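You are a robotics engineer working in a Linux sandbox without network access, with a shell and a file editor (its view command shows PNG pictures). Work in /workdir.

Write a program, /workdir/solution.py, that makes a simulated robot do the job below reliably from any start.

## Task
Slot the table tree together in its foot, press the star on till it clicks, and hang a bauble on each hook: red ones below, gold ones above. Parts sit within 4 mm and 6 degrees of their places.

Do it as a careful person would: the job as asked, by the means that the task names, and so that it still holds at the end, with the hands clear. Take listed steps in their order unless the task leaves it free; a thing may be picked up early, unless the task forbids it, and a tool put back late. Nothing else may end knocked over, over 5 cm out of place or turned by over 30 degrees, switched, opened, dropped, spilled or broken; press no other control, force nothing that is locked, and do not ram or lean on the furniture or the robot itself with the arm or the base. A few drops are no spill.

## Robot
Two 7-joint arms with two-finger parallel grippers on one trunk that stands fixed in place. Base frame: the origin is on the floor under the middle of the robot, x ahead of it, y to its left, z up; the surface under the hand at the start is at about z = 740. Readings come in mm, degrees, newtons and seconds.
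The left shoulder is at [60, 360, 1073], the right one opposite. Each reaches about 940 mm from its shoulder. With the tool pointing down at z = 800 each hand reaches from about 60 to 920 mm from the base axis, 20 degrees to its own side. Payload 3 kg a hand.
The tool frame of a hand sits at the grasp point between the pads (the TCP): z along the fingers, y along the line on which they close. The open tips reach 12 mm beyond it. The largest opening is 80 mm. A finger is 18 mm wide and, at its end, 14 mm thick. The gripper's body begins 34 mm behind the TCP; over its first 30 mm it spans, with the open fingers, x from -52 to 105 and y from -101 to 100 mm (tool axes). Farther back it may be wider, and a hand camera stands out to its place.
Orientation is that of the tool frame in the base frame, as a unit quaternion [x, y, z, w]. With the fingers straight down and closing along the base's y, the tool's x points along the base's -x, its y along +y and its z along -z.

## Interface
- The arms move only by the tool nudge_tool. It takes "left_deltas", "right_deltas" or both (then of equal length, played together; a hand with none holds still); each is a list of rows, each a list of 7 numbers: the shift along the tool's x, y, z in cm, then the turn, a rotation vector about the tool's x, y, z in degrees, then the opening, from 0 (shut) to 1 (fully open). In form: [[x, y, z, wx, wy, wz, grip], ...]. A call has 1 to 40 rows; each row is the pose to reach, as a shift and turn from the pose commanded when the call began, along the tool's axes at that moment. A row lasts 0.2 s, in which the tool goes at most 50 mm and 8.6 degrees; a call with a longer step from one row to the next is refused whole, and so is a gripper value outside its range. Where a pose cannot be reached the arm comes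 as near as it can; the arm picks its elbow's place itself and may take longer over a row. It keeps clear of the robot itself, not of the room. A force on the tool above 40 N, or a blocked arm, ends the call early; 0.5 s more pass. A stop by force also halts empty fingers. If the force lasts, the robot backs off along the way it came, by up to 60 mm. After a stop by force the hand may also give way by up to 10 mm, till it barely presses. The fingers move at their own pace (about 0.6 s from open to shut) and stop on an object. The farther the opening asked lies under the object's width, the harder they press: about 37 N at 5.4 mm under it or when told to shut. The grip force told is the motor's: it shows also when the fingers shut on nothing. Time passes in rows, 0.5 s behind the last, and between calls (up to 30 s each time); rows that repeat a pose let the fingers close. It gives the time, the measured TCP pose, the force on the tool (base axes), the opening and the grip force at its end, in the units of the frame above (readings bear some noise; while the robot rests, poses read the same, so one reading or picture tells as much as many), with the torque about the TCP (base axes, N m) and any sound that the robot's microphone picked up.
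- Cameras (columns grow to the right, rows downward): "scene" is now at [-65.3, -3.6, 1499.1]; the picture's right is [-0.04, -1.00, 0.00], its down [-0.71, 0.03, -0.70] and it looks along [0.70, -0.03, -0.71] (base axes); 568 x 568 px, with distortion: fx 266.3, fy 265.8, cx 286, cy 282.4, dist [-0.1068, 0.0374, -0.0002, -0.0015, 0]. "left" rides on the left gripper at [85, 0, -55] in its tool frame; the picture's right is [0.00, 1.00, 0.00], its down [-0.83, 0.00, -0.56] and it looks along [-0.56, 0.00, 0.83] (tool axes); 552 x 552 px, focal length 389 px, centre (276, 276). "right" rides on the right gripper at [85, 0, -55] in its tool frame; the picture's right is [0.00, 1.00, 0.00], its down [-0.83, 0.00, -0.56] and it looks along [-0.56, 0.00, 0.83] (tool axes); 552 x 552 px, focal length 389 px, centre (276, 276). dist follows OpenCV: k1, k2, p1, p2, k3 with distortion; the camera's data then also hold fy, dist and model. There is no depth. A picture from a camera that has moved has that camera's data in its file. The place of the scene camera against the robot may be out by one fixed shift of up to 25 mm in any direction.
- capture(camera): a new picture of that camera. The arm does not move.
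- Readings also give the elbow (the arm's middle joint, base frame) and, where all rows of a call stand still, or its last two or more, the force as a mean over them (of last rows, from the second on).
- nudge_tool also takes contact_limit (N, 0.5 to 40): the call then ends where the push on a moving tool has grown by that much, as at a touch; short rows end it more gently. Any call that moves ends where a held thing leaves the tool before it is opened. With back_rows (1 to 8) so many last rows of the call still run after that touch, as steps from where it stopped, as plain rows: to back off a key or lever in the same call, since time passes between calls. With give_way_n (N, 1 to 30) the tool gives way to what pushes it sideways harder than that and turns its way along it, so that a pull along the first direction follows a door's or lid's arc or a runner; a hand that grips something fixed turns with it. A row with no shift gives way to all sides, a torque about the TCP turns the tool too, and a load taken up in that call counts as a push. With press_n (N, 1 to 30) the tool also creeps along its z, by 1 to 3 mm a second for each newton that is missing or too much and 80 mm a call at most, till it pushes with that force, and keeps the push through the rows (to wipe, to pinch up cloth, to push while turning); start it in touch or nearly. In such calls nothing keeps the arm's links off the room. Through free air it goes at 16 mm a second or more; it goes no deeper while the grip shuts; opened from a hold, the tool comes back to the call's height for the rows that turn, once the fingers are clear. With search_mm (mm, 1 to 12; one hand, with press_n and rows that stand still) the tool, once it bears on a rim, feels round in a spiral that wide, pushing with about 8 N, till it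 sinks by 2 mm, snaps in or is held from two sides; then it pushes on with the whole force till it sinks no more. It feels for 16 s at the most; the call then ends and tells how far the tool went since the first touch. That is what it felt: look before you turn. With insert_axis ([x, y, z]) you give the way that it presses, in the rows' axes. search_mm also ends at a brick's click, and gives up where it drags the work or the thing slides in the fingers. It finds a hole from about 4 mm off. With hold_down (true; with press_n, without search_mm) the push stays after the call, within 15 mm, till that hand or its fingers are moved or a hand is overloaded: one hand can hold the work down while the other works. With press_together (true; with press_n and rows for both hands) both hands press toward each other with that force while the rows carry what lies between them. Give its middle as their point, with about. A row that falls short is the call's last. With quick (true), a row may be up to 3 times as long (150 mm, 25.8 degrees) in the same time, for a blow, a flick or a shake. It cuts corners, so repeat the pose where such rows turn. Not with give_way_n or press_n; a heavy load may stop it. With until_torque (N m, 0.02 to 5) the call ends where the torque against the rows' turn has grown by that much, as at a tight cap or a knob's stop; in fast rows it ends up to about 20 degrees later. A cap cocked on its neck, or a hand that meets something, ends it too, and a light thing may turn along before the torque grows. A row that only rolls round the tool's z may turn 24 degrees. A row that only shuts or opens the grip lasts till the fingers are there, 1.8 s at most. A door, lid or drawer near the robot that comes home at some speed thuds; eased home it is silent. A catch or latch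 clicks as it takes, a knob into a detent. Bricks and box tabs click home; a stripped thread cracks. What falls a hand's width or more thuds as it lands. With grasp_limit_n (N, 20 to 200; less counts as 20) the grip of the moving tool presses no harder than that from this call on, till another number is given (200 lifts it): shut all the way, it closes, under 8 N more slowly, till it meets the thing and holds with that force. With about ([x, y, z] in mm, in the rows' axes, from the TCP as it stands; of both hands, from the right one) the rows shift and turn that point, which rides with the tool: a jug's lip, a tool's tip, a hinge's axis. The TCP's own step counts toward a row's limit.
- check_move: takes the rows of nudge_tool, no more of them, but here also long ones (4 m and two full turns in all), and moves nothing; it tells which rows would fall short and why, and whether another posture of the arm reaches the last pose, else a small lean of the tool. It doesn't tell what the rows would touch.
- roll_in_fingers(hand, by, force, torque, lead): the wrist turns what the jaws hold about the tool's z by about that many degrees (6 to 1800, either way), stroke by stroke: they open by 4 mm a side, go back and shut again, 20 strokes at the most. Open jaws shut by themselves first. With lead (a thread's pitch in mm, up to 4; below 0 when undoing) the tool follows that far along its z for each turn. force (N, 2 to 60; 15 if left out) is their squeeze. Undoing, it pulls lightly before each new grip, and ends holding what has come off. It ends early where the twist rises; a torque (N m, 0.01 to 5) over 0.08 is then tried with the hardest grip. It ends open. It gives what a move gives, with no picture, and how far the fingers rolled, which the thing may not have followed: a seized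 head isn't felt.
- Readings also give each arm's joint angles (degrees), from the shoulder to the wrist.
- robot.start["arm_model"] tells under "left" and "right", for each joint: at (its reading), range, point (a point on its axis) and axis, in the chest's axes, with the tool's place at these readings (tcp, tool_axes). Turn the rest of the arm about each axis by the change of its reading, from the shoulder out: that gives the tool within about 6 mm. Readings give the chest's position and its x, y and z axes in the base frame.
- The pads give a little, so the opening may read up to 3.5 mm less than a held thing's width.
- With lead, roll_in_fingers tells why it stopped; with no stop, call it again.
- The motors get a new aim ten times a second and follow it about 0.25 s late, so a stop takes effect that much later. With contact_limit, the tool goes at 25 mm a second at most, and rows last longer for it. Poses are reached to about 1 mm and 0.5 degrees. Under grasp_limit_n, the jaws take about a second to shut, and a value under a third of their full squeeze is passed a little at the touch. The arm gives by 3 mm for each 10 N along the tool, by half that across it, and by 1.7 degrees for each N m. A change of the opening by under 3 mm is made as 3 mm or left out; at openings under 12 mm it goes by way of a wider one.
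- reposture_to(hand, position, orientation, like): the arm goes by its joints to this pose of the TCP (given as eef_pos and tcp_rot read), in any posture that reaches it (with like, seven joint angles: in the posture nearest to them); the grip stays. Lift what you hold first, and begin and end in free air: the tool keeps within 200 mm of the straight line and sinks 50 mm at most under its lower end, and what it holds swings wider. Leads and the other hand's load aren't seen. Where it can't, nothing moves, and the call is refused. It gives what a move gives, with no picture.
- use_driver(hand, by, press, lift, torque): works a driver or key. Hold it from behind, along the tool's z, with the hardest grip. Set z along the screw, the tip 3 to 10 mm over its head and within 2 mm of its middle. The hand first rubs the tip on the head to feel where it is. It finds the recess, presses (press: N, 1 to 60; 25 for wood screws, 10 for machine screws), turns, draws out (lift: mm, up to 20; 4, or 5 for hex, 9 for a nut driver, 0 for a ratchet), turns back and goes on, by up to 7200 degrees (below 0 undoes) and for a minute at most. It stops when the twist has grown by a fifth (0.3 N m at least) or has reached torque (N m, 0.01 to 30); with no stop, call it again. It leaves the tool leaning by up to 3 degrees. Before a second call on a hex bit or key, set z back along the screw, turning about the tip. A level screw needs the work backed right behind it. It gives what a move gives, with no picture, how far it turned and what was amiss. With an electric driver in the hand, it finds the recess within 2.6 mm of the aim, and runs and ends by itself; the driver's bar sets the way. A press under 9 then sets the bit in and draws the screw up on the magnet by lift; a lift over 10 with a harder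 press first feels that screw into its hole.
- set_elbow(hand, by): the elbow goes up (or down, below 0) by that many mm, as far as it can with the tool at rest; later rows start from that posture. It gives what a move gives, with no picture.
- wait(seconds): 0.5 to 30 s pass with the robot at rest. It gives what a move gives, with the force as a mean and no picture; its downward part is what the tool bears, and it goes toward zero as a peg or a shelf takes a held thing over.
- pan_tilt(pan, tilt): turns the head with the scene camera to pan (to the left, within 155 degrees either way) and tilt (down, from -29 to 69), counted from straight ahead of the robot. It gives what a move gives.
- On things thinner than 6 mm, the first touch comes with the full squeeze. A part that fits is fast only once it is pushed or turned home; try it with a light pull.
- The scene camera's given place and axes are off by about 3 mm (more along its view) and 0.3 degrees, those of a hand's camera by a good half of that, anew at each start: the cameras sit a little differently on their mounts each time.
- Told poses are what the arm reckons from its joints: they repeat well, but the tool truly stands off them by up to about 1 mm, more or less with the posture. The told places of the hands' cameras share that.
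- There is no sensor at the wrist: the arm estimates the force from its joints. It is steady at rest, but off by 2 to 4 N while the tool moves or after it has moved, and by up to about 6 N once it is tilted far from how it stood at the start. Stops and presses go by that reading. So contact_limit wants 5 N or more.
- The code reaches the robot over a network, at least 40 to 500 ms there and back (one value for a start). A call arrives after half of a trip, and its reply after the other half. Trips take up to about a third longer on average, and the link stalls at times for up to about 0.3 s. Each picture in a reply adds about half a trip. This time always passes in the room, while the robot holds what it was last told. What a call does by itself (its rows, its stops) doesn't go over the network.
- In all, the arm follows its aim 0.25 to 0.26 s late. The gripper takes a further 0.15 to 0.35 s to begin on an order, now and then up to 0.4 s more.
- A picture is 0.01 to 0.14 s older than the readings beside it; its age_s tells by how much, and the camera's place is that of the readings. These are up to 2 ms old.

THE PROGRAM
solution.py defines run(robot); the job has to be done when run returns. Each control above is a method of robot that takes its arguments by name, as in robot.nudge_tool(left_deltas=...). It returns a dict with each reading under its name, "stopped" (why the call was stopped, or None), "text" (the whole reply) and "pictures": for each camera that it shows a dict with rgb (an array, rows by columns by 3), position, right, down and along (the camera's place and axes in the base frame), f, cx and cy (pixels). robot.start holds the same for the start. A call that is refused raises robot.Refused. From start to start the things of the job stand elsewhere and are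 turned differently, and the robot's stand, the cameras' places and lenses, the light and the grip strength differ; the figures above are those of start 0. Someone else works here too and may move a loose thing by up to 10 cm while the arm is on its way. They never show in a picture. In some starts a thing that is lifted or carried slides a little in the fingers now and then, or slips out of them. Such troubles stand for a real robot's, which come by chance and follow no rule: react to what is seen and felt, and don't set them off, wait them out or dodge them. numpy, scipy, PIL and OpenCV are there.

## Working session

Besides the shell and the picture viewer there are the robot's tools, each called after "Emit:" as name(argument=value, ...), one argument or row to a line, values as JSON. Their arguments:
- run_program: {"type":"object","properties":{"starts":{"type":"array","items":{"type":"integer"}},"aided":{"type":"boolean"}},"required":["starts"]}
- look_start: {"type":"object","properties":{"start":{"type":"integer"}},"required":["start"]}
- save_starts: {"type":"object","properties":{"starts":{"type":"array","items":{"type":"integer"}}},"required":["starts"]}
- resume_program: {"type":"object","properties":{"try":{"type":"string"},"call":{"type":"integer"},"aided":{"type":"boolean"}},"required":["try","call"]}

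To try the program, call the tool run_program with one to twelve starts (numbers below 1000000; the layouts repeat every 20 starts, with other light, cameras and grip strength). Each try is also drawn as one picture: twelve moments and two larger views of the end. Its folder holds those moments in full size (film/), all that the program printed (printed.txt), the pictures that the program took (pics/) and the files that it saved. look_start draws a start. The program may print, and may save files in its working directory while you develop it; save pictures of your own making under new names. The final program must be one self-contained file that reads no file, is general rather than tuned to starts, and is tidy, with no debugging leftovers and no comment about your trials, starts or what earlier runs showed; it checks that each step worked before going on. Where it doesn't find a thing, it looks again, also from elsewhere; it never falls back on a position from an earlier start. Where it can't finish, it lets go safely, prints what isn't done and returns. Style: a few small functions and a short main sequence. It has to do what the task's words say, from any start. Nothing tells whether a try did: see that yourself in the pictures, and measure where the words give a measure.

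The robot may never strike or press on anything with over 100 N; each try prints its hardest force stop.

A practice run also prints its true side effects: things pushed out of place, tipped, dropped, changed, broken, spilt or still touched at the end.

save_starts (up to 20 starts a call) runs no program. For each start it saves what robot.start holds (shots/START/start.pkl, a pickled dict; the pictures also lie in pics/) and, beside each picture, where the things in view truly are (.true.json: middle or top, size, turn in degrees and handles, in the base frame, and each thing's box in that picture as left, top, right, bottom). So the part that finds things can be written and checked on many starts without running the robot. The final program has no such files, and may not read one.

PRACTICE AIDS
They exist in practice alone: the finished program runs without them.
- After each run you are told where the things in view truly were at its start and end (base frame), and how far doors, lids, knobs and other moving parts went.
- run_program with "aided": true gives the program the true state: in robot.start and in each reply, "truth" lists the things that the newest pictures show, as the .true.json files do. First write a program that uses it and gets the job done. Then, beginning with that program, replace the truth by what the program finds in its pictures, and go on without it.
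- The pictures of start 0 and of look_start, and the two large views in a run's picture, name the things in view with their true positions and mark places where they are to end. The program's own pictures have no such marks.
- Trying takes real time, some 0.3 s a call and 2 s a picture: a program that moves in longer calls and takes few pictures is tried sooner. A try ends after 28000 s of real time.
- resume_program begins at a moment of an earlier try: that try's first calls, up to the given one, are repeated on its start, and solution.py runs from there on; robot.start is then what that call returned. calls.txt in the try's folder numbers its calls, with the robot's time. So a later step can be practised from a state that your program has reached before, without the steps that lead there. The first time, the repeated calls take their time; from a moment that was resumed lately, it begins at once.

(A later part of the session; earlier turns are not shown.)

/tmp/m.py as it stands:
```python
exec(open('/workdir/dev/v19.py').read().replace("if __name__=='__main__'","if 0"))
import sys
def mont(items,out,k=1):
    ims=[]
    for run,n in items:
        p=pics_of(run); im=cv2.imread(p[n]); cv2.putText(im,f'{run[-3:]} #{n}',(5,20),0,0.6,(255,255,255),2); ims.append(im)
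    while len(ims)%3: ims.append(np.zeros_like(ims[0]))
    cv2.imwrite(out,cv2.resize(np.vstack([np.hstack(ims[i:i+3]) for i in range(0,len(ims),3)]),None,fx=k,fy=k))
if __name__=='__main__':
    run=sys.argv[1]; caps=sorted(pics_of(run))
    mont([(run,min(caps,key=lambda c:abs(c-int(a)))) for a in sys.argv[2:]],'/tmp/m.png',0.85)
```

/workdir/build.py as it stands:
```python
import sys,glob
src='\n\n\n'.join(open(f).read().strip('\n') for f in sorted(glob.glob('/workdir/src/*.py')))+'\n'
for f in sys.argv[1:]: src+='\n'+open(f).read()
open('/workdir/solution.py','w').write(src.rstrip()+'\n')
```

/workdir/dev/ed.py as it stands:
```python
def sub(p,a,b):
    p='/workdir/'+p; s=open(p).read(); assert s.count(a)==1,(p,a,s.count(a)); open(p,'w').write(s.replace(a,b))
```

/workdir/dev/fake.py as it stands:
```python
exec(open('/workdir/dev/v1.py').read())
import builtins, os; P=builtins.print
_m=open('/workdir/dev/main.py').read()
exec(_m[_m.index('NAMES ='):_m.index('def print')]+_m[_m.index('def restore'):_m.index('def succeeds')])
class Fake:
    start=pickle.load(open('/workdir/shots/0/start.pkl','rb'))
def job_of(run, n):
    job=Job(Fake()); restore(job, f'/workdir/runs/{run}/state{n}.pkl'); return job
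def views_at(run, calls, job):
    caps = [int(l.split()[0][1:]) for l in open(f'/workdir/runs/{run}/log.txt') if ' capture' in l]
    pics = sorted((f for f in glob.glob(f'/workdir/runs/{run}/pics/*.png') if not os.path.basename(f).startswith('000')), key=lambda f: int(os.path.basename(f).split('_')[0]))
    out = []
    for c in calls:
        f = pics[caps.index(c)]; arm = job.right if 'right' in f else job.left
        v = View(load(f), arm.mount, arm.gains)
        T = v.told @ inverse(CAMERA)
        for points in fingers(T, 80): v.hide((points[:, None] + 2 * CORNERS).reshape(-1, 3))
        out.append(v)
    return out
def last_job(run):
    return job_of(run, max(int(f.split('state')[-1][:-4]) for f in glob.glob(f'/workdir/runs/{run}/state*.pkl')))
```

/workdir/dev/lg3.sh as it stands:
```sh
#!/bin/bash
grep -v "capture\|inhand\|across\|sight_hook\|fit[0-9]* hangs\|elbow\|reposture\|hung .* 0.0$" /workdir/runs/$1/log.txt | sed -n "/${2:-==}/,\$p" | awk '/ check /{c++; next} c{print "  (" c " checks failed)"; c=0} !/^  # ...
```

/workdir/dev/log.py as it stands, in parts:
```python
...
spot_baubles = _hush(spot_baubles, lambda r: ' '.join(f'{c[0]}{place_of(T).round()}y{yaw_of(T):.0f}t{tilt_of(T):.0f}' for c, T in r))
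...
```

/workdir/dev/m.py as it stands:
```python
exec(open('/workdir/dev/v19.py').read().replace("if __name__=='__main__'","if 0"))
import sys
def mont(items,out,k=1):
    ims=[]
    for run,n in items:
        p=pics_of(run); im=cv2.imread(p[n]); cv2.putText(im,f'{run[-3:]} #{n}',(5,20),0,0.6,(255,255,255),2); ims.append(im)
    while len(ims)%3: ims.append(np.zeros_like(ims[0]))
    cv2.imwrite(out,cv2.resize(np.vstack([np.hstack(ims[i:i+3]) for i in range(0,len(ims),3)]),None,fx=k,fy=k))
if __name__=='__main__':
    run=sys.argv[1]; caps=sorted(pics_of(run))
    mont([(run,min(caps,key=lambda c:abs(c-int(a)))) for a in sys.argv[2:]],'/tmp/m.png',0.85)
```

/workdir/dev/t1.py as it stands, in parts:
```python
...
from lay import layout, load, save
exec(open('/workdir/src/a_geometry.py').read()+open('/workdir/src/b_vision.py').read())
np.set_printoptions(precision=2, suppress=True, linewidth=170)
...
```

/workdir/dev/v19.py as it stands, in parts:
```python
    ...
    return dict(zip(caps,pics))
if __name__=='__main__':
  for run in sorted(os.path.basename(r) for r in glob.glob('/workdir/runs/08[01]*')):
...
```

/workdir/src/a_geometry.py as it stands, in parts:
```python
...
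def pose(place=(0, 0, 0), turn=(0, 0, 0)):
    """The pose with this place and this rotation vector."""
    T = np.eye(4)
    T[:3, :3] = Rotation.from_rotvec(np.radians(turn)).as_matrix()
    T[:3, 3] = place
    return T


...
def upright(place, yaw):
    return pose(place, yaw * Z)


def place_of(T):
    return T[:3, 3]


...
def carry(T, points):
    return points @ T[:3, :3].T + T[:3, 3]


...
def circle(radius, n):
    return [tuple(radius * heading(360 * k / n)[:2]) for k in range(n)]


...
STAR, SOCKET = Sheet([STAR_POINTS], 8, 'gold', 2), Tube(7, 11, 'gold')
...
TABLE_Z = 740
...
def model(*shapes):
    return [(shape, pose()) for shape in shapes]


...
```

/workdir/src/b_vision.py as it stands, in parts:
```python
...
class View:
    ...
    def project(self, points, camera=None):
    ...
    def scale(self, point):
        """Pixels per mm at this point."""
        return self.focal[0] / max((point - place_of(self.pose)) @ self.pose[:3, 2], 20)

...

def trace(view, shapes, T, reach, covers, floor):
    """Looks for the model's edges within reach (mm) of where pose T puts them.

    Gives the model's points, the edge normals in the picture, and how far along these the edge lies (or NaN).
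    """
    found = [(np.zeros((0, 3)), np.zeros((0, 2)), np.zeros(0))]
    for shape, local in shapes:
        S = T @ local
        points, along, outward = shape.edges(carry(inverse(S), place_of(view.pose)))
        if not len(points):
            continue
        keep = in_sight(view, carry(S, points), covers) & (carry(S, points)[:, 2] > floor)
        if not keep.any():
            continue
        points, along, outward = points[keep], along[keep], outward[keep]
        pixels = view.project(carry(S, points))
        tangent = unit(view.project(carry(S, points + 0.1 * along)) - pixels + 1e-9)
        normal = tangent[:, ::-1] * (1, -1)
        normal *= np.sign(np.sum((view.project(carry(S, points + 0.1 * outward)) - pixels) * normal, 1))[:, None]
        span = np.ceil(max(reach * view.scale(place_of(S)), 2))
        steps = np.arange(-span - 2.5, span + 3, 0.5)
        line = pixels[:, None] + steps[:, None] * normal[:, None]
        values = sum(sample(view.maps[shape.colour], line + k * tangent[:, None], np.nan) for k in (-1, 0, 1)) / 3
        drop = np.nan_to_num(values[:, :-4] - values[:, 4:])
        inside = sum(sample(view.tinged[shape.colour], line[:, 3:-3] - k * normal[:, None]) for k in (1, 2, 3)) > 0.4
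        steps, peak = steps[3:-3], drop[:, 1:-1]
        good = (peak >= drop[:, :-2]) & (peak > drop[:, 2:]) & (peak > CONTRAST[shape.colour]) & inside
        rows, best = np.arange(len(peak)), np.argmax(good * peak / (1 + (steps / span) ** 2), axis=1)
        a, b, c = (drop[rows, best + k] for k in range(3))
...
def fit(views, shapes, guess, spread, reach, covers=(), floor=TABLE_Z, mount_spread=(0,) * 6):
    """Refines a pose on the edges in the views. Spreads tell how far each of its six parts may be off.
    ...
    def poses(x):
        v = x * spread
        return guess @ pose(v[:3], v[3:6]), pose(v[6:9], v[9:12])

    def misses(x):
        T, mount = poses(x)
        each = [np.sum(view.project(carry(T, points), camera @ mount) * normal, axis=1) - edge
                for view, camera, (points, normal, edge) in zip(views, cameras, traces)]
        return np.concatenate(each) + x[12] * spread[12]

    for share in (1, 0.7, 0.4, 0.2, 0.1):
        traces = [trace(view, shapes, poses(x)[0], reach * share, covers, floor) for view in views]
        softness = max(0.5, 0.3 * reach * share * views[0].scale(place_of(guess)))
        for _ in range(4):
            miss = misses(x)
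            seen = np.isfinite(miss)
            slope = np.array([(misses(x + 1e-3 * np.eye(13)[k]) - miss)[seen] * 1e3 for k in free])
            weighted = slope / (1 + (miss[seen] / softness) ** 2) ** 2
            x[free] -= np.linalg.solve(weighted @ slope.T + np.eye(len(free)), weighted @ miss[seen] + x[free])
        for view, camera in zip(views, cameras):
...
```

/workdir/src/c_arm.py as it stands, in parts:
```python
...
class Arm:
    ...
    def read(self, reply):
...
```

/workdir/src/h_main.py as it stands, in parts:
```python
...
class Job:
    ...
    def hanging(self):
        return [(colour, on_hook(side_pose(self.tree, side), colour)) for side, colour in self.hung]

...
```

Emit:
run_program(
  starts=[304,324,395,338,403,424,312,434],
  aided=true,
)

```text
start 304: the program ran to its end; ended at 729 s after 534 calls; force stops 0; side effects: none; picture: runs/097_start304/film.png
truly, at the start (base frame, mm): tree foot middle [722.0, 8.0, 750.0], turned -146.0 degrees; four-hook tree half middle [858.0, 118.0, 844.0], turned -167.0 degrees; two-hook tree half middle [861.0, 201.0, 850.0], turned -167.0 degrees; hanging bauble middle [605.0, -95.0, 776.0], turned -154.0 degrees; hanging bauble middle [577.0, -175.0, 776.0], turned -154.0 degrees; hanging bauble middle [551.0, -121.0, 776.0], turned -154.0 degrees; hanging bauble middle [631.0, -149.0, 776.0], turned -154.0 degrees; hanging bauble middle [497.0, -147.0, 776.0], turned -154.0 degrees; hanging bauble middle [523.0, -201.0, 776.0], turned -154.0 degrees; tree star middle [604.0, -229.0, 785.0], turned 116.0 degrees; bauble board middle [577.0, -175.0, 751.0], turned -154.0 degrees
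truly, at the end (base frame, mm): tree foot middle [721.0, 11.0, 750.0], turned -145.0 degrees; four-hook tree half middle [721.0, 11.0, 846.0], turned -144.0 degrees; two-hook tree half middle [715.0, 20.0, 852.0], turned 125.0 degrees; hanging bauble middle [660.0, -32.0, 795.0], turned -144.0 degrees; hanging bauble middle [679.0, 72.0, 795.0], turned 125.0 degrees; hanging bauble middle [686.0, 61.0, 855.0], turned 125.0 degrees; hanging bauble middle [671.0, -25.0, 855.0], turned -146.0 degrees; hanging bauble middle [782.0, 56.0, 795.0], turned 36.0 degrees; hanging bauble middle [771.0, 48.0, 855.0], turned 36.0 degrees; tree star middle [721.0, 11.0, 975.0], turned 80.0 degrees; bauble board middle [577.0, -175.0, 751.0], turned -154.0 degrees
The tree is done.

start 324: the program ran to its end; ended at 1045 s after 689 calls; force stops 0; side effects: none; picture: runs/097_start324/film.png
truly, at the start (base frame, mm): tree foot middle [722.0, 8.0, 750.0], turned -146.0 degrees; four-hook tree half middle [858.0, 118.0, 844.0], turned -167.0 degrees; two-hook tree half middle [861.0, 201.0, 850.0], turned -167.0 degrees; hanging bauble middle [605.0, -95.0, 776.0], turned -154.0 degrees; hanging bauble middle [577.0, -175.0, 776.0], turned -154.0 degrees; hanging bauble middle [551.0, -121.0, 776.0], turned -154.0 degrees; hanging bauble middle [631.0, -149.0, 776.0], turned -154.0 degrees; hanging bauble middle [497.0, -147.0, 776.0], turned -154.0 degrees; hanging bauble middle [523.0, -201.0, 776.0], turned -154.0 degrees; tree star middle [604.0, -229.0, 785.0], turned 116.0 degrees; bauble board middle [577.0, -175.0, 751.0], turned -154.0 degrees
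truly, at the end (base frame, mm): tree foot middle [719.0, 11.0, 750.0], turned -147.0 degrees; four-hook tree half middle [719.0, 11.0, 846.0], turned -147.0 degrees; two-hook tree half middle [713.0, 20.0, 852.0], turned 122.0 degrees; hanging bauble middle [655.0, -30.0, 795.0], turned -147.0 degrees; hanging bauble middle [679.0, 75.0, 795.0], turned 122.0 degrees; hanging bauble middle [687.0, 63.0, 855.0], turned 122.0 degrees; hanging bauble middle [666.0, -21.0, 856.0], turned 33.0 degrees; hanging bauble middle [782.0, 52.0, 795.0], turned 33.0 degrees; hanging bauble middle [771.0, 45.0, 855.0], turned 33.0 degrees; tree star middle [719.0, 11.0, 975.0], turned 77.0 degrees; bauble board middle [577.0, -175.0, 751.0], turned -154.0 degrees
hang_bauble: stopped in row 5 (right hand): the held thing left the tool; the commanded pose is now the measur
hang_bauble: stopped in row 14 (right hand): the held thing left the tool; the commanded pose is now the measu
The tree is done.

start 395: the program ran to its end; ended at 1448 s after 943 calls; force stops 0; side effects: none; picture: runs/097_start395/film.png
truly, at the start (base frame, mm): tree foot middle [741.0, 5.0, 750.0], turned -133.0 degrees; four-hook tree half middle [865.0, 197.0, 844.0], turned -105.0 degrees; two-hook tree half middle [793.0, 238.0, 850.0], turned -105.0 degrees; hanging bauble middle [565.0, -89.0, 776.0], turned -172.0 degrees; hanging bauble middle [514.0, -157.0, 776.0], turned -172.0 degrees; hanging bauble middle [506.0, -98.0, 776.0], turned -172.0 degrees; hanging bauble middle [574.0, -148.0, 776.0], turned -172.0 degrees; hanging bauble middle [446.0, -107.0, 776.0], turned -172.0 degrees; hanging bauble middle [455.0, -166.0, 776.0], turned -172.0 degrees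; tree star middle [523.0, -217.0, 785.0], turned 98.0 degrees; bauble board middle [514.0, -157.0, 751.0], turned -172.0 degrees; tree board middle [831.0, 223.0, 748.0], turned -105.0 degrees
truly, at the end (base frame, mm): tree foot middle [739.0, 10.0, 750.0], turned -142.0 degrees; four-hook tree half middle [739.0, 9.0, 846.0], turned -142.0 degrees; two-hook tree half middle [732.0, 18.0, 852.0], turned 128.0 degrees; hanging bauble middle [678.0, -39.0, 796.0], turned -144.0 degrees; hanging bauble middle [693.0, 68.0, 795.0], turned 128.0 degrees; hanging bauble middle [701.0, 59.0, 855.0], turned 128.0 degrees; hanging bauble middle [690.0, -29.0, 855.0], turned -141.0 degrees; hanging bauble middle [799.0, 56.0, 795.0], turned 38.0 degrees; hanging bauble middle [786.0, 47.0, 855.0], turned 38.0 degrees; tree star middle [739.0, 9.0, 975.0], turned 68.0 degrees; bauble board middle [514.0, -160.0, 751.0], turned -172.0 degrees
press_star: stopped in row 8 (right hand): the held thing left the tool; the commanded pose is now the measure
press_star: the grasp missed
press_star: stopped in row 18 (right hand): the held thing left the tool; the commanded pose is now the measur
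The tree is done.

start 338: the program ran to its end; ended at 2565 s after 1640 calls; force stops 0; side effects: none; picture: runs/097_start338/film.png
truly, at the start (base frame, mm): tree foot middle [677.0, 27.0, 750.0], turned -146.0 degrees; four-hook tree half middle [910.0, 83.0, 844.0], turned -115.0 degrees; two-hook tree half middle [846.0, 136.0, 850.0], turned -115.0 degrees; hanging bauble middle [516.0, -99.0, 776.0], turned -145.0 degrees; hanging bauble middle [502.0, -182.0, 776.0], turned -145.0 degrees; hanging bauble middle [467.0, -133.0, 776.0], turned -145.0 degrees; hanging bauble middle [551.0, -147.0, 776.0], turned -145.0 degrees; hanging bauble middle [418.0, -168.0, 776.0], turned -145.0 degrees; hanging bauble middle [453.0, -217.0, 776.0], turned -145.0 degrees; tree star middle [537.0, -231.0, 785.0], turned 125.0 degrees; bauble board middle [502.0, -182.0, 751.0], turned -145.0 degrees
truly, at the end (base frame, mm): tree foot middle [679.0, 27.0, 750.0], turned -147.0 degrees; four-hook tree half middle [679.0, 26.0, 846.0], turned -147.0 degrees; two-hook tree half middle [674.0, 36.0, 852.0], turned 122.0 degrees; hanging bauble middle [616.0, -16.0, 795.0], turned -146.0 degrees; hanging bauble middle [638.0, 93.0, 795.0], turned 122.0 degrees; hanging bauble middle [732.0, 61.0, 855.0], turned 33.0 degrees; hanging bauble middle [646.0, 79.0, 855.0], turned 122.0 degrees; hanging bauble middle [744.0, 70.0, 795.0], turned 34.0 degrees; hanging bauble middle [620.0, -412.0, 750.0], turned -137.0 degrees; tree star middle [679.0, 27.0, 975.0], turned 79.0 degrees; bauble board middle [501.0, -182.0, 751.0], turned -145.0 degrees
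press_star: stopped in row 1 (right hand): the held thing left the tool; the commanded pose is now the measure
press_star: the star does not find the peg
press_star: the star is not in the hand
hang_bauble: stopped in row 5 (right hand): the held thing left the tool; the commanded pose is now the measur
hang_bauble: the bauble is no longer where it was seen
hang_bauble: the bauble is no longer where it was seen
hang_bauble: the bauble is no longer where it was seen
hang_bauble: the bauble is no longer where it was seen
hang_bauble: the bauble is no longer where it was seen
hang_bauble: the bauble is no longer where it was seen
hang_bauble: the bauble is no longer where it was seen
hang_bauble: the bauble is no longer where it was seen
hang_bauble: the bauble is no longer where it was seen
hang_bauble: the bauble is no longer where it was seen
hang_bauble: the bauble is no longer where it was seen
hang_bauble: the bauble is no longer where it was seen
hang_bauble: the hands have no room to pick it up
hang_bauble: the bauble is no longer where it was seen
hang_bauble: the bauble is no longer where it was seen
hang_bauble: the hands have no room to pick it up
hang_bauble: the bauble is no longer where it was seen
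hang_bauble: the bauble is no longer where it was seen
hang_bauble: the bauble is no longer where it was seen
hang_bauble: the bauble is no longer where it was seen
hang_bauble: the hands have no room to pick it up
hang_bauble: the bauble is no longer where it was seen
hang_bauble: the bauble is no longer where it was seen
hang_bauble: the bauble is no longer where it was seen
Not done: hang a gold bauble on the near side.

start 403: the program ran to its end; ended at 827 s after 539 calls; force stops 0; side effects: none; picture: runs/097_start403/film.png
truly, at the start (base frame, mm): tree foot middle [754.0, 6.0, 750.0], turned -130.0 degrees; four-hook tree half middle [846.0, 214.0, 844.0], turned -116.0 degrees; two-hook tree half middle [784.0, 268.0, 850.0], turned -116.0 degrees; hanging bauble middle [422.0, -43.0, 776.0], turned -119.0 degrees; hanging bauble middle [445.0, -125.0, 776.0], turned -119.0 degrees; hanging bauble middle [393.0, -95.0, 776.0], turned -119.0 degrees; hanging bauble middle [474.0, -73.0, 776.0], turned -119.0 degrees; hanging bauble middle [363.0, -148.0, 776.0], turned -119.0 degrees; hanging bauble middle [415.0, -177.0, 776.0], turned -119.0 degrees; tree star middle [497.0, -155.0, 785.0], turned 151.0 degrees; bauble board middle [445.0, -125.0, 751.0], turned -119.0 degrees; tree board middle [818.0, 246.0, 748.0], turned -116.0 degrees
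truly, at the end (base frame, mm): tree foot middle [756.0, 7.0, 750.0], turned -133.0 degrees; four-hook tree half middle [757.0, 7.0, 846.0], turned -133.0 degrees; two-hook tree half middle [749.0, 14.0, 852.0], turned 137.0 degrees; hanging bauble middle [704.0, -49.0, 795.0], turned -134.0 degrees; hanging bauble middle [699.0, 60.0, 796.0], turned 134.0 degrees; hanging bauble middle [710.0, 50.0, 855.0], turned 136.0 degrees; hanging bauble middle [714.0, -39.0, 855.0], turned -134.0 degrees; hanging bauble middle [809.0, 63.0, 795.0], turned 47.0 degrees; hanging bauble middle [800.0, 52.0, 855.0], turned 47.0 degrees; tree star middle [757.0, 7.0, 975.0], turned 75.0 degrees; bauble board middle [445.0, -125.0, 751.0], turned -119.0 degrees
The tree is done.

start 424: the program ran to its end; ended at 787 s after 497 calls; force stops 0; side effects: none; picture: runs/097_start424/film.png
truly, at the start (base frame, mm): tree foot middle [722.0, 8.0, 750.0], turned -146.0 degrees; four-hook tree half middle [858.0, 118.0, 844.0], turned -167.0 degrees; two-hook tree half middle [861.0, 201.0, 850.0], turned -167.0 degrees; hanging bauble middle [605.0, -95.0, 776.0], turned -154.0 degrees; hanging bauble middle [577.0, -175.0, 776.0], turned -154.0 degrees; hanging bauble middle [551.0, -121.0, 776.0], turned -154.0 degrees; hanging bauble middle [631.0, -149.0, 776.0], turned -154.0 degrees; hanging bauble middle [497.0, -147.0, 776.0], turned -154.0 degrees; hanging bauble middle [523.0, -201.0, 776.0], turned -154.0 degrees; tree star middle [604.0, -229.0, 785.0], turned 116.0 degrees; bauble board middle [577.0, -175.0, 751.0], turned -154.0 degrees; tree board middle [865.0, 161.0, 748.0], turned -167.0 degrees
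truly, at the end (base frame, mm): tree foot middle [723.0, 4.0, 750.0], turned -145.0 degrees; four-hook tree half middle [722.0, 4.0, 846.0], turned -145.0 degrees; two-hook tree half middle [716.0, 13.0, 852.0], turned 124.0 degrees; hanging bauble middle [661.0, -38.0, 795.0], turned -145.0 degrees; hanging bauble middle [678.0, 66.0, 796.0], turned 124.0 degrees; hanging bauble middle [687.0, 54.0, 855.0], turned 124.0 degrees; hanging bauble middle [673.0, -31.0, 855.0], turned -144.0 degrees; hanging bauble middle [784.0, 46.0, 795.0], turned 35.0 degrees; hanging bauble middle [772.0, 38.0, 855.0], turned 35.0 degrees; tree star middle [722.0, 4.0, 975.0], turned 80.0 degrees; bauble board middle [577.0, -175.0, 751.0], turned -154.0 degrees
The tree is done.

start 312: the program ran to its end; ended at 864 s after 525 calls; force stops 0; side effects: none; picture: runs/097_start312/film.png
truly, at the start (base frame, mm): tree foot middle [701.0, -38.0, 750.0], turned -162.0 degrees; four-hook tree half middle [861.0, 140.0, 844.0], turned -111.0 degrees; two-hook tree half middle [794.0, 189.0, 850.0], turned -111.0 degrees; hanging bauble middle [474.0, 2.0, 776.0], turned -134.0 degrees; hanging bauble middle [475.0, -83.0, 776.0], turned -134.0 degrees; hanging bauble middle [432.0, -41.0, 776.0], turned -134.0 degrees; hanging bauble middle [517.0, -40.0, 776.0], turned -134.0 degrees; hanging bauble middle [390.0, -84.0, 776.0], turned -134.0 degrees; hanging bauble middle [433.0, -126.0, 776.0], turned -134.0 degrees; tree star middle [518.0, -125.0, 785.0], turned 136.0 degrees; bauble board middle [475.0, -83.0, 751.0], turned -134.0 degrees; tree board middle [829.0, 169.0, 748.0], turned -111.0 degrees
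truly, at the end (base frame, mm): tree foot middle [700.0, -41.0, 750.0], turned -163.0 degrees; four-hook tree half middle [700.0, -41.0, 846.0], turned -162.0 degrees; two-hook tree half middle [697.0, -31.0, 852.0], turned 106.0 degrees; hanging bauble middle [629.0, -64.0, 795.0], turned -162.0 degrees; hanging bauble middle [679.0, 31.0, 795.0], turned 106.0 degrees; hanging bauble middle [683.0, 18.0, 855.0], turned 106.0 degrees; hanging bauble middle [643.0, -59.0, 855.0], turned -162.0 degrees; hanging bauble middle [771.0, -18.0, 795.0], turned 18.0 degrees; hanging bauble middle [759.0, -22.0, 855.0], turned 18.0 degrees; tree star middle [700.0, -41.0, 975.0], turned 74.0 degrees; bauble board middle [475.0, -83.0, 751.0], turned -134.0 degrees
The tree is done.

start 434: the program ran to its end; ended at 916 s after 616 calls; force stops 0; side effects: none; picture: runs/097_start434/film.png
truly, at the start (base frame, mm): tree foot middle [723.0, -13.0, 750.0], turned -137.0 degrees; four-hook tree half middle [851.0, 167.0, 844.0], turned -100.0 degrees; two-hook tree half middle [776.0, 202.0, 850.0], turned -100.0 degrees; hanging bauble middle [553.0, -22.0, 776.0], turned -145.0 degrees; hanging bauble middle [538.0, -106.0, 776.0], turned -145.0 degrees; hanging bauble middle [504.0, -57.0, 776.0], turned -145.0 degrees; hanging bauble middle [587.0, -71.0, 776.0], turned -145.0 degrees; hanging bauble middle [455.0, -92.0, 776.0], turned -145.0 degrees; hanging bauble middle [489.0, -141.0, 776.0], turned -145.0 degrees; tree star middle [573.0, -155.0, 785.0], turned 125.0 degrees; bauble board middle [538.0, -106.0, 751.0], turned -145.0 degrees; tree board middle [815.0, 190.0, 748.0], turned -100.0 degrees
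truly, at the end (base frame, mm): tree foot middle [717.0, -10.0, 750.0], turned -138.0 degrees; four-hook tree half middle [717.0, -10.0, 846.0], turned -138.0 degrees; two-hook tree half middle [710.0, -2.0, 852.0], turned 131.0 degrees; hanging bauble middle [660.0, -62.0, 795.0], turned -136.0 degrees; hanging bauble middle [666.0, 49.0, 795.0], turned 131.0 degrees; hanging bauble middle [676.0, 37.0, 855.0], turned 131.0 degrees; hanging bauble middle [670.0, -52.0, 855.0], turned -138.0 degrees; hanging bauble middle [775.0, 43.0, 795.0], turned 42.0 degrees; hanging bauble middle [765.0, 33.0, 855.0], turned 42.0 degrees; tree star middle [717.0, -10.0, 975.0], turned 75.0 degrees; bauble board middle [538.0, -106.0, 751.0], turned -145.0 degrees
hang_bauble: the tree has moved
The tree is done.
```

```bash
cd /workdir && dev/lg3.sh 097_start338 "== press_star" 150 | grep -v "^ tree\|^ $\|share=0.0\|sight_peg"| head -42; echo ....; dev/lg3.sh 097_start338 "== hang_bauble ..near., .gold" 150 | grep -v "^ tree"| head -50
```

```text
== press_star [] call 173 t 269.8
 TRUE 
 fit12 find_star gold n=2 share=0.69 [ 536 -231 756] yaw -143 tilt [-0 -0]
 fit13 take gold n=1 share=0.67 [ 536 -231 755] yaw 36 tilt [0 0]
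 #191 GRIP right w=8 t=294 p=[537, -231, 792]
 #194 t=297 r 15 p=[536, -231, 861] w=0 stopped in row 1 (right hand): the held thing left the tool; 
press_star: stopped in row 1 (right hand): the held thing left the tool; 
 fit14 find_star gold n=2 share=0.74 [ 536 -231 756] yaw -141 tilt [-0 -0]
 fit15 take gold n=1 share=0.67 [ 536 -231. 755] yaw 38 tilt [0 0]
 #224 GRIP right w=8 t=341 p=[536, -231, 792]
 fit16 line_up_star gold n=1 share=0.46 [677 25 974. ] yaw -7 tilt [-0 -0]
 fit21 line_up_star gold n=1 share=0.58 [676 24 964] yaw -7 tilt [ 0 -0]
 #237 t=360 r 16 {'contact_limit': 6} p=[674, 27, 994] w=8 touch
 fit26 line_up_star gold n=1 share=0.47 [676 25 975] yaw -7 tilt [ 0. -0]
 fit31 line_up_star gold n=1 share=0.57 [676 25 965] yaw -7 tilt [ 0. -0]
 #246 t=367 r 17 {'contact_limit': 6} p=[674, 27, 994] w=8 touch
 fit36 line_up_star gold n=1 share=0.47 [675 24 974] yaw -7 tilt [ 0. -0]
 fit41 line_up_star gold n=1 share=0.46 [675 25 964] yaw -7 tilt [ 0. -0]
 #255 t=375 r 16 {'contact_limit': 6} p=[675, 27, 994] w=8 touch
 fit46 line_up_star gold n=1 share=0.47 [675 24 974] yaw -8 tilt [-0 -0]
 fit51 line_up_star gold n=1 share=0.45 [676 25 964] yaw -8 tilt [ 0 -1. ]
 #264 t=383 r 15 {'contact_limit': 6} p=[674, 28, 994] w=8 touch
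press_star: the star does not find the peg
 #288 t=429 r 21 {'contact_limit': 6} p=[535, -232, 792] w=8 touch
 fit56 find_star gold n=2 share=0.75 [ 535 -232 756] yaw -140 tilt [ 0 -0. ]
 fit57 take gold n=1 share=0.71 [ 536 -232 755] yaw 39 tilt [-0 0. ]
 #308 GRIP right w=8 t=456 p=[535, -233, 791]
 fit58 line_up_star gold n=1 share=0.13 [679 28 974] yaw -8 tilt [-0 -0. ]
press_star: the star is not in the hand
 #341 t=511 r 21 {'contact_limit': 6} p=[535, -232, 815] w=7 touch
 fit59 find_star gold n=2 share=0.68 [ 535 -231 756] yaw -139 tilt [-0 -0]
 fit60 take gold n=1 share=0.71 [ 536 -232 755] yaw 40 tilt [0 0]
 #361 GRIP right w=8 t=538 p=[535, -230, 792]
 fit61 line_up_star gold n=1 share=0.45 [678 25 975] yaw -7 tilt [-0 -0]
 fit66 line_up_star gold n=1 share=0.46 [675 25. 964] yaw -7 tilt [-0 -0]
 #374 t=555 r 16 {'contact_limit': 6} p=[676, 27, 994] w=8 touch
 fit71 line_up_star gold n=1 share=0.46 [676 25 973] yaw -7 tilt [ 0 -0]
 fit76 line_up_star gold n=1 share=0.55 [676 25 965] yaw -8 tilt [ 0. -1]
 #383 t=563 r 16 {'contact_limit': 6} p=[675, 27, 994] w=8 touch
 fit81 line_up_star gold n=1 share=0.47 [675 25 974] yaw -7 tilt [ 0 -0]
 fit86 line_up_star gold n=1 share=0.57 [676 25. 964] yaw -8 tilt [ 0. -0]
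 #392 t=572 r 15 {'contact_limit': 6} p=[676, 27, 982] w=8 heard: snap | touch
....
== hang_bauble ['near', 'gold'] call 715 t 1042.1
 TRUE [z795 r76 y1 t1] [z795 r79 y-1 t1] [z855 r64 y0 t1] [z855 r62 y-1 t1] [z795 r78 y1 t1]
 fit131 off_notch gold n=2 share=0.00 [627 -7 845] yaw 33 tilt [-0. -0.]
 OFF near gold 2 None
 
 
 
 g[1096. 332. 766.]y175t121 g[ 609. -416. 765.]y-4t120
 
hang_bauble: the bauble is no longer where it was seen
 fit132 off_notch gold n=2 share=0.00 [627 -7 845] yaw 33 tilt [-0 -0. ]
 OFF near gold 2 None
 
 
 g[767. 1. 762.]y163t56
 
hang_bauble: the bauble is no longer where it was seen
 fit133 off_notch gold n=2 share=0.00 [627 -7 845] yaw 33 tilt [-0 -0. ]
 OFF near gold 2 None
 
 
 
 g[1096. 330. 765.]y-61t92 g[ 609. -416. 765.]y-3t117
 
hang_bauble: the bauble is no longer where it was seen
 fit134 off_notch gold n=2 share=0.00 [627 -7 845] yaw 33 tilt [-0 0. ]
 OFF near gold 2 None
 
 g[886. 191. 766.]y94t142
 g[ 822. -114. 772.]y95t111
hang_bauble: the bauble is no longer where it was seen
 fit135 off_notch gold n=2 share=0.00 [627 -8 845] yaw 33 tilt [-0 0. ]
 OFF near gold 2 None
 
 
 
 g[1096. 330. 766.]y-72t121 g[ 608. -416. 766.]y-3t118
 g[ 882. -137. 769.]y21t137
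hang_bauble: the bauble is no longer where it was seen
 fit136 off_notch gold n=2 share=0.00 [627 -7 845] yaw 33 tilt [-0 -0. ]
 OFF near gold 2 None
 
 
 
 g[1097. 330. 765.]y-56t124 g[ 609. -416. 765.]y49t120
 g[ 885. -141. 770.]y-151t88
hang_bauble: the bauble is no longer where it was seen
 fit137 off_notch gold n=2 share=0.00 [627 -8. 845] yaw 33 tilt [-0 -0. ]
 OFF near gold 2 None
 
```

```bash
cd /workdir && sed -n '/#224 GRIP/,/#247 /p' runs/097_start338/log.txt | sed 's/ q=\[[^]]*\]//' | cut -c1-150; grep -n "mount" runs/097_start338/log.txt | cut -c1-200;  python dev/m.py 097_start338 235 236 314 318 390 391
```

```text
  #224 GRIP right w=8.2 t=341.5 p=[536.1, -231.2, 792.4]
  #224 t=341.5 r 4  p=[536.1, -231.2, 792.4] F=[2.3, 0.6, -1.8] w=8.2 
  #225 t=343.1 r 5  p=[536.1, -231.9, 852.1] F=[1.5, -2.0, -3.1] w=8.2 
  #227 t=347.3 r 15  p=[676.0, 28.0, 1016.6] F=[3.3, 0.6, -2.6] w=8.2 
  #228 t=348.5 r 3  p=[676.4, 28.0, 1011.6] F=[3.3, -0.9, -1.3] w=8.2 
  #229 capture {'camera': 'right'}
  #231 t=352.3 l 14  p=[629.0, 181.2, 1051.8] F=[1.0, 0.6, -0.6] w=80.0 
  #232 elbow left 355.1 [134, -6, -122, 124, 49, 42, -97] None
  #233 capture {'camera': 'left'}
  fit16 line_up_star gold n=1 share=0.46 [677.4  25.5 974. ] yaw -7.9 tilt [-0.1 -0.2]
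  fit17 sight_peg green n=1 share=0.97 [676.8  26.9 745.9] yaw 124.8 tilt [-0.1  0.1]
  fit18 sight_peg gold n=1 share=1.00 [679.3  27.5 973. ] yaw -7.9 tilt [-0.1  0.1]
  fit19 sight_peg green n=1 share=1.00 [676.8  26.  745.3] yaw -145.0 tilt [ 0.1 -0. ]
  fit20 sight_peg gold n=1 share=0.64 [678.   25.5 974.5] yaw -7.9 tilt [-0.1 -0.2]
  #234 t=356.8 r 3  p=[675.5, 27.2, 1001.0] F=[2.5, -0.6, 0.3] w=8.2 
  #235 capture {'camera': 'right'}
  #236 capture {'camera': 'left'}
  fit21 line_up_star gold n=1 share=0.58 [676.7  24.7 964.3] yaw -7.9 tilt [ 0.3 -0.6]
  fit22 sight_peg green n=1 share=0.97 [676.9  26.9 745.8] yaw 124.8 tilt [-0.1  0.1]
  fit23 sight_peg gold n=1 share=1.00 [679.   26.7 962.4] yaw -7.9 tilt [ 0.3 -0.4]
  fit24 sight_peg green n=1 share=1.00 [676.6  25.7 745.6] yaw -145.0 tilt [ 0.1 -0. ]
  fit25 sight_peg gold n=1 share=0.64 [677.5  23.9 964.3] yaw -7.9 tilt [ 0.3 -0.6]
  #237 t=360.0 r 16 {'contact_limit': 6} p=[674.9, 27.7, 994.2] F=[2.3, -1.3, -0.6] w=8.2 stopped in row 10 (right hand): the force on the tool change
  #238 t=361.2 r 3  p=[674.9, 27.4, 1011.9] F=[0.4, -0.7, -1.6] w=8.2 
  #239 capture {'camera': 'right'}
  #241 t=363.0 l 4  p=[629.1, 181.1, 1048.9] F=[1.2, -0.2, -0.2] w=80.0 
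  #242 capture {'camera': 'left'}
  fit26 line_up_star gold n=1 share=0.47 [676.4  25.7 975.1] yaw -7.9 tilt [ 0.  -0.6]
  fit27 sight_peg green n=1 share=0.96 [677.1  26.9 745.8] yaw 124.8 tilt [-0.1  0.1]
  fit28 sight_peg gold n=1 share=1.00 [678.4  26.8 973.1] yaw -7.9 tilt [0.  0.1]
  fit29 sight_peg green n=1 share=1.00 [676.6  25.9 745.5] yaw -145.0 tilt [ 0.1 -0. ]
  fit30 sight_peg gold n=1 share=0.64 [677.   25.6 975.5] yaw -7.9 tilt [ 0.  -0.6]
  #243 t=364.6 r 3  p=[674.7, 27.9, 1002.1] F=[1.6, 0.0, -0.4] w=8.2 
  #244 capture {'camera': 'right'}
  #245 capture {'camera': 'left'}
  fit31 line_up_star gold n=1 share=0.57 [676.3  25.3 965.1] yaw -7.9 tilt [ 0.  -0.4]
  fit32 sight_peg green n=1 share=0.97 [677.2  27.  745.7] yaw 124.8 tilt [-0.1  0.1]
  fit33 sight_peg gold n=1 share=1.00 [678.3  27.2 963.3] yaw -7.9 tilt [0.  0.1]
  fit34 sight_peg green n=1 share=1.00 [676.6  25.8 745.4] yaw -145.0 tilt [ 0.1 -0. ]
  fit35 sight_peg gold n=1 share=0.64 [677.1  25.3 965.8] yaw -7.9 tilt [ 0.  -0.4]
  #246 t=367.8 r 17 {'contact_limit': 6} p=[674.8, 27.5, 994.7] F=[1.6, -0.9, 0.0] w=8.2 stopped in row 10 (right hand): the force on the tool changed
  #247 t=369.0 r 3  p=[673.8, 27.1, 1011.0] F=[3.1, 0.9, -0.9] w=8.2 
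15:  fit2 find_foot white n=4 share=1.00 [676.9  27.  745.3] yaw 34.6 tilt [0. 0.] mount [-1.5 -0.2  0.5] [0.14, -0.02, -0.05]
33:  fit4 find_foot white n=4 share=0.97 [676.6  26.7 745.9] yaw 34.6 tilt [0. 0.] mount [-1.6 -0.8 -0.7] [-0.14, 0.03, -0.04]
```

View /tmp/m.png

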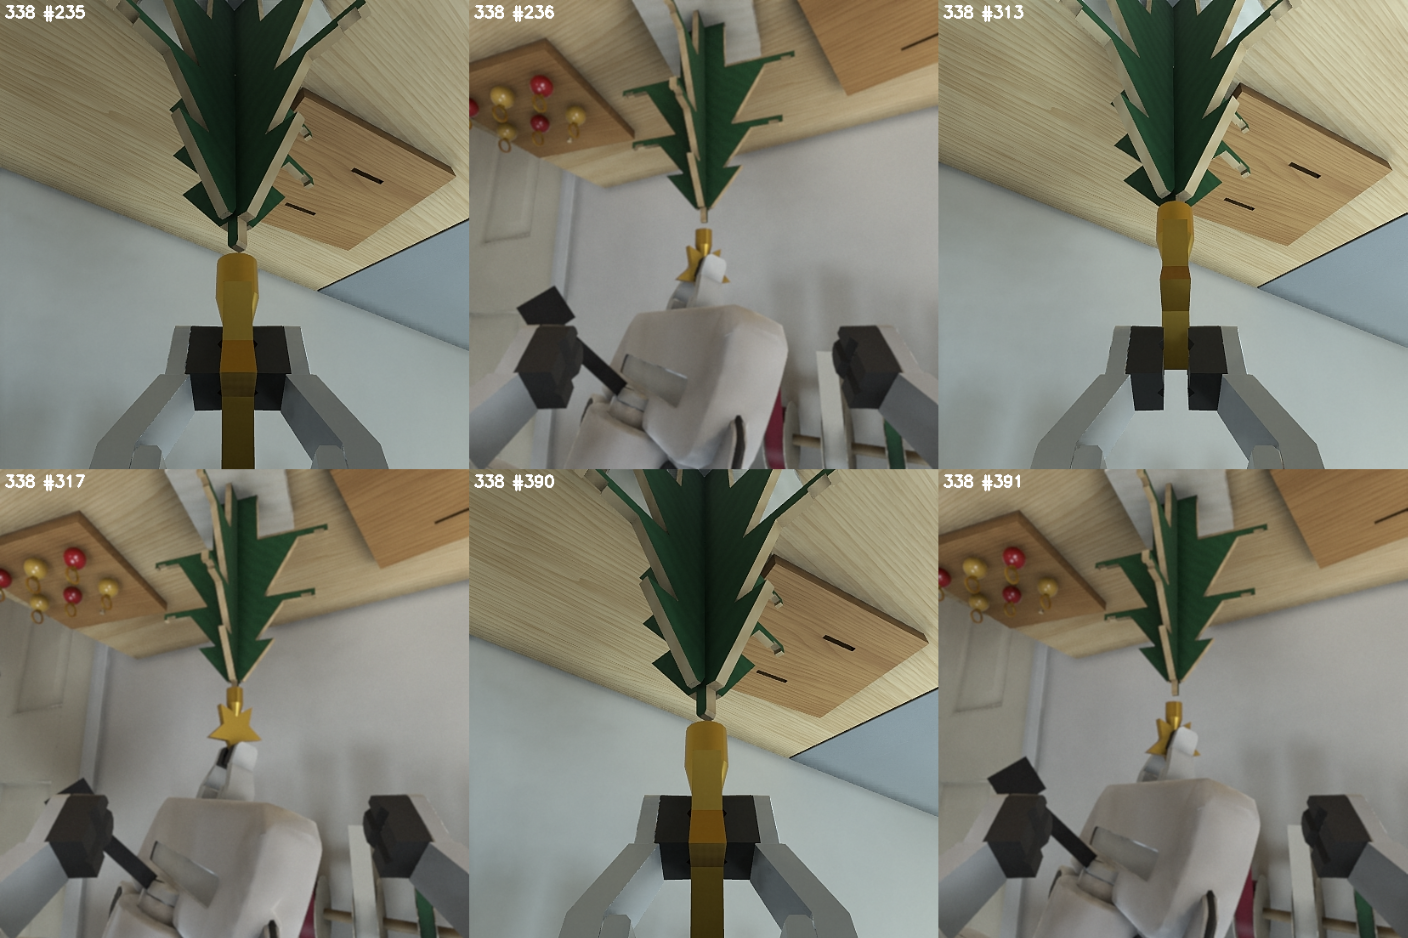

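```bash
cd /workdir && cat > dev/v32.py <<'E'
exec(open('/workdir/dev/v19.py').read().replace("if __name__=='__main__'","if 0"))
run='097_start338'; job=last_job(run)
out=[]
for n,S in ((236,upright((677.5,23.9,964.3),-7.9)),(245,upright((677.1,25.3,965.8),-7.9))):
    v,=views_at(run,[n],job)
    c=v.project(place_of(S)).round().astype(int); k=10; r=28
    crop_=lambda a: cv2.resize(np.ascontiguousarray(a[c[1]-r:c[1]+r,c[0]-r:c[0]+r]),None,fx=k,fy=k,interpolation=cv2.INTER_NEAREST)
    im=crop_(v.rgb[...,::-1]); g=cv2.cvtColor(crop_(np.uint8(np.clip(v.maps['gold']*200+30,0,255))),cv2.COLOR_GRAY2BGR)
    pts,nrm,edge=trace(v,model(SOCKET),S,3,(),TABLE_Z); px=v.project(carry(S,pts))
    for p,nn,e in zip(px,nrm,edge):
        for a in (im,g):
            cv2.circle(a,tuple(int(x) for x in (p-c+r+.5)*k),1,(255,255,0),-1)
            if np.isfinite(e): cv2.circle(a,tuple(int(x) for x in (p+nn*(e-p@nn)-c+r+.5)*k),2,(255,0,255),-1)
    for z in (200,206,212):
        cv2.circle(im,tuple(int(x) for x in (v.project(carry(upright((676.6,25.8,745.4),-145)@pose(turn=0.1*X),z*Z))-c+r+.5)*k),2,(0,0,255),-1)
    out.append(np.hstack([im,g])); P(v.scale(place_of(S)))
cv2.imwrite('/tmp/m.png',np.vstack(out))
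E
python dev/v32.py; grep -h "sight_peg gold" runs/09[47]*/log.txt | awk '{print $5}' | sort | uniq -c; for r in runs/08[4-6]* runs/09[47]*; do echo -n "$(basename $r):$(sed -n '/== press_star/,/== hang/p' $r/log.txt | grep -c "contact_limit': 6") "; done
```

```text
1.4167584868443002
1.4289734082960481
     27 share=0.64
     71 share=1.00
084_start120:1 084_start121:1 084_start122:1 084_start123:1 084_start124:3 084_start125:3 085_start120:0 086_start125:1 086_start126:1 086_start128:1 086_start129:1 086_start130:1 086_start131:0 086_start132:1 086_start140:1 094_start131:1 094_start304:0 094_start307:1 094_start342:1 094_start343:1 094_start378:1 094_start412:1 094_start418:1 097_start304:1 097_start312:1 097_start324:1 097_start338:9 097_start395:5 097_start403:1 097_start424:1 097_start434:1 
```

View /tmp/m.png

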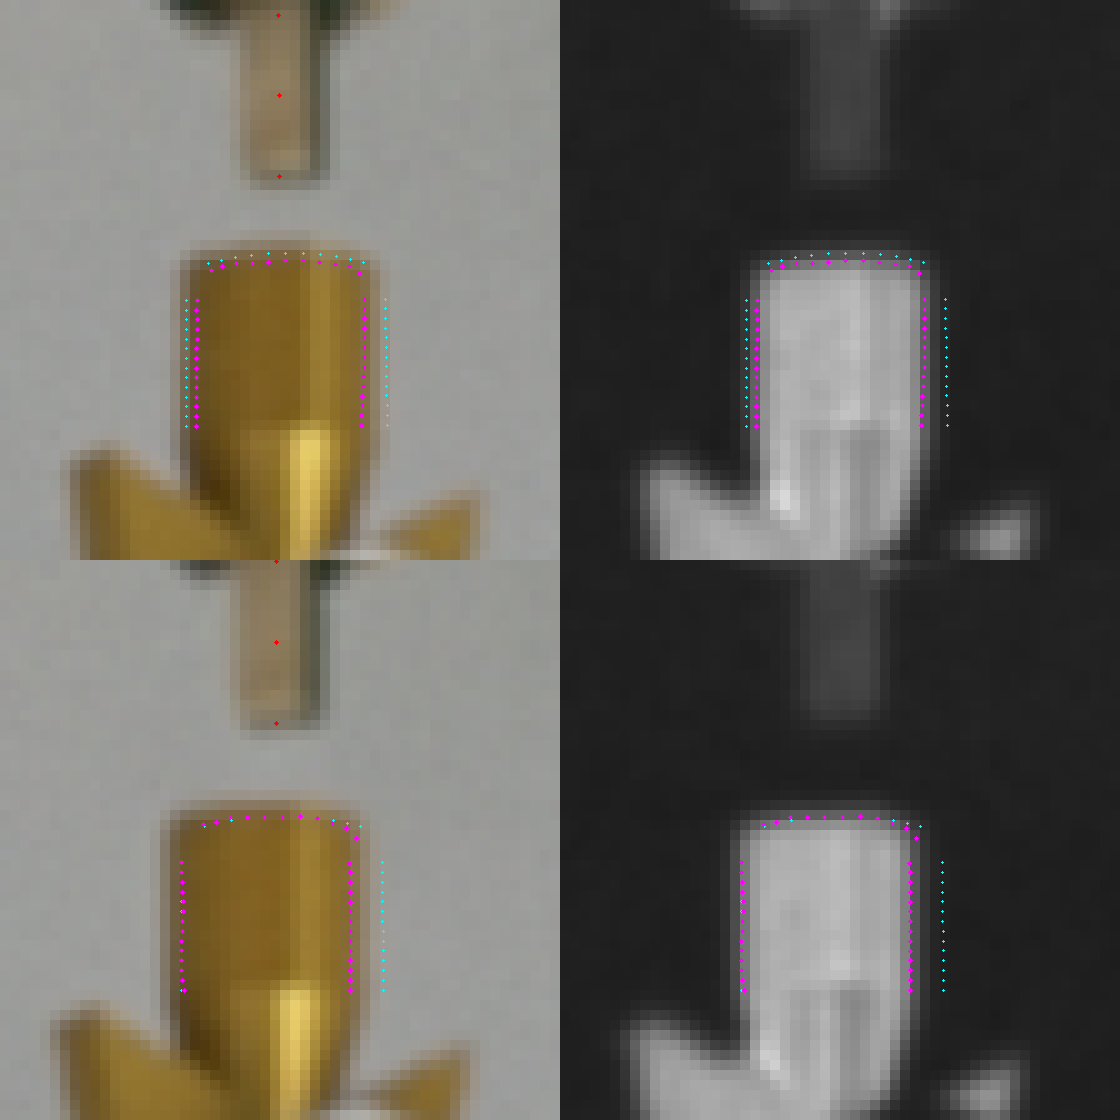

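```bash
cd /workdir && python - <<'E'
exec(open('/workdir/dev/ed.py').read())
sub('src/b_vision.py','''def trace(view, shapes, T, reach, covers, floor):
    """Looks for the model's edges within reach (mm) of where pose T puts them.
''','''def trace(view, shapes, T, reach, covers, floor, swell=0):
    """Looks for the model's edges within reach (mm) of where pose T puts them, swollen by so many pixels.
''')
sub('src/b_vision.py','''        span = np.ceil(max(reach * view.scale(place_of(S)), 2))
''','''        pixels, span = pixels + swell * normal, np.ceil(max(reach * view.scale(place_of(S)), 2))
''')
sub('src/b_vision.py',"traces = [trace(view, shapes, poses(x)[0], reach * share, covers, floor) for view in views]","traces = [trace(view, shapes, poses(x)[0], reach * share, covers, floor, x[12] * spread[12]) for view in views]")
E
python build.py dev/log.py dev/main.py; cat dev/off.py | head -20
sed -n '/== hang_bauble ..near., .gold/,$p' runs/097_start338/log.txt | grep -B1 "spot_baubles g" | head -24 | cut -c1-100
```

```text
# offline helpers
import sys,glob,json; sys.path.insert(0,'/workdir/dev')
from geo import load
from lay import layout
exec(''.join(open(f).read() for f in sorted(glob.glob('/workdir/src/*.py'))))
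exec(open('/workdir/dev/log.py').read())
import os; os.chdir('/workdir/pics')
  #741 capture {'camera': 'right'}
  spot_baubles g[1096.  332.  766.]y175t121 g[ 609. -416.  765.]y-4t120
--
  #779 capture {'camera': 'right'}
  spot_baubles g[767.   1. 762.]y163t56
--
  #818 capture {'camera': 'right'}
  spot_baubles g[1096.  330.  765.]y-61t92 g[ 609. -416.  765.]y-3t117
--
  #851 capture {'camera': 'right'}
  spot_baubles g[886. 191. 766.]y94t142
--
  #857 capture {'camera': 'right'}
  spot_baubles g[ 822. -114.  772.]y95t111
--
  #892 capture {'camera': 'right'}
  spot_baubles g[1096.  330.  766.]y-72t121 g[ 608. -416.  766.]y-3t118
--
  #898 capture {'camera': 'right'}
  spot_baubles g[ 882. -137.  769.]y21t137
--
  #933 capture {'camera': 'right'}
  spot_baubles g[1097.  330.  765.]y-56t124 g[ 609. -416.  765.]y49t120
--
```

```bash
cd /workdir && cat > dev/v33.py <<'E'
exec(open('/workdir/dev/v19.py').read().replace("if __name__=='__main__'","if 0"))
run='097_start338'; job=last_job(run); P(job.right.gains)
for n,S in ((236,upright((677.5,23.9,964.3),-7.9)),(245,upright((677.1,25.3,965.8),-7.9))):
    v,=views_at(run,[n],job); f=fit([v],model(SOCKET),S,(3,3,3,0,0,0),5); P(place_of(f[0]),f[1])
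out=[]
for n in (741,779,851,857,898,735):
    v,=views_at(run,[n],job); im=np.ascontiguousarray(v.rgb[...,::-1]); m=v.masks['gold']; im[m]=im[m]//2+np.uint8([127,0,0])
    for c,T in spot_baubles([v],job.hanging()[:5]):
        cv2.circle(im,tuple(int(x) for x in v.project(place_of(T))),18,(255,0,255),2)
    out.append(im)
cv2.imwrite('/tmp/m.png',cv2.resize(np.vstack([np.hstack(out[:3]),np.hstack(out[3:])]),None,fx=.85,fy=.85))
E
python dev/v33.py
```

```text
[1.1 1.  1. ]
[678.1  23.8 964.7] 0.6410256410256411
[675.9  24.7 965.6] 0.38461538461538464
  spot_baubles g[1096.  332.  766.]y-9t121 g[ 609. -416.  764.]y-3t119
  spot_baubles g[767.   1. 762.]y160t56
  spot_baubles g[886. 191. 766.]y68t137
  spot_baubles 
  spot_baubles Traceback (most recent call last):
  File "/workdir/dev/v33.py", line 7, in <module>
    v,=views_at(run,[n],job); im=np.ascontiguousarray(v.rgb[...,::-1]); m=v.masks['gold']; im[m]=im[m]//2+np.uint8([127,0,0])
       ~~~~~~~~^^^^^^^^^^^^^
  File "<string>", line 14, in views_at
ValueError: 735 is not in list
```

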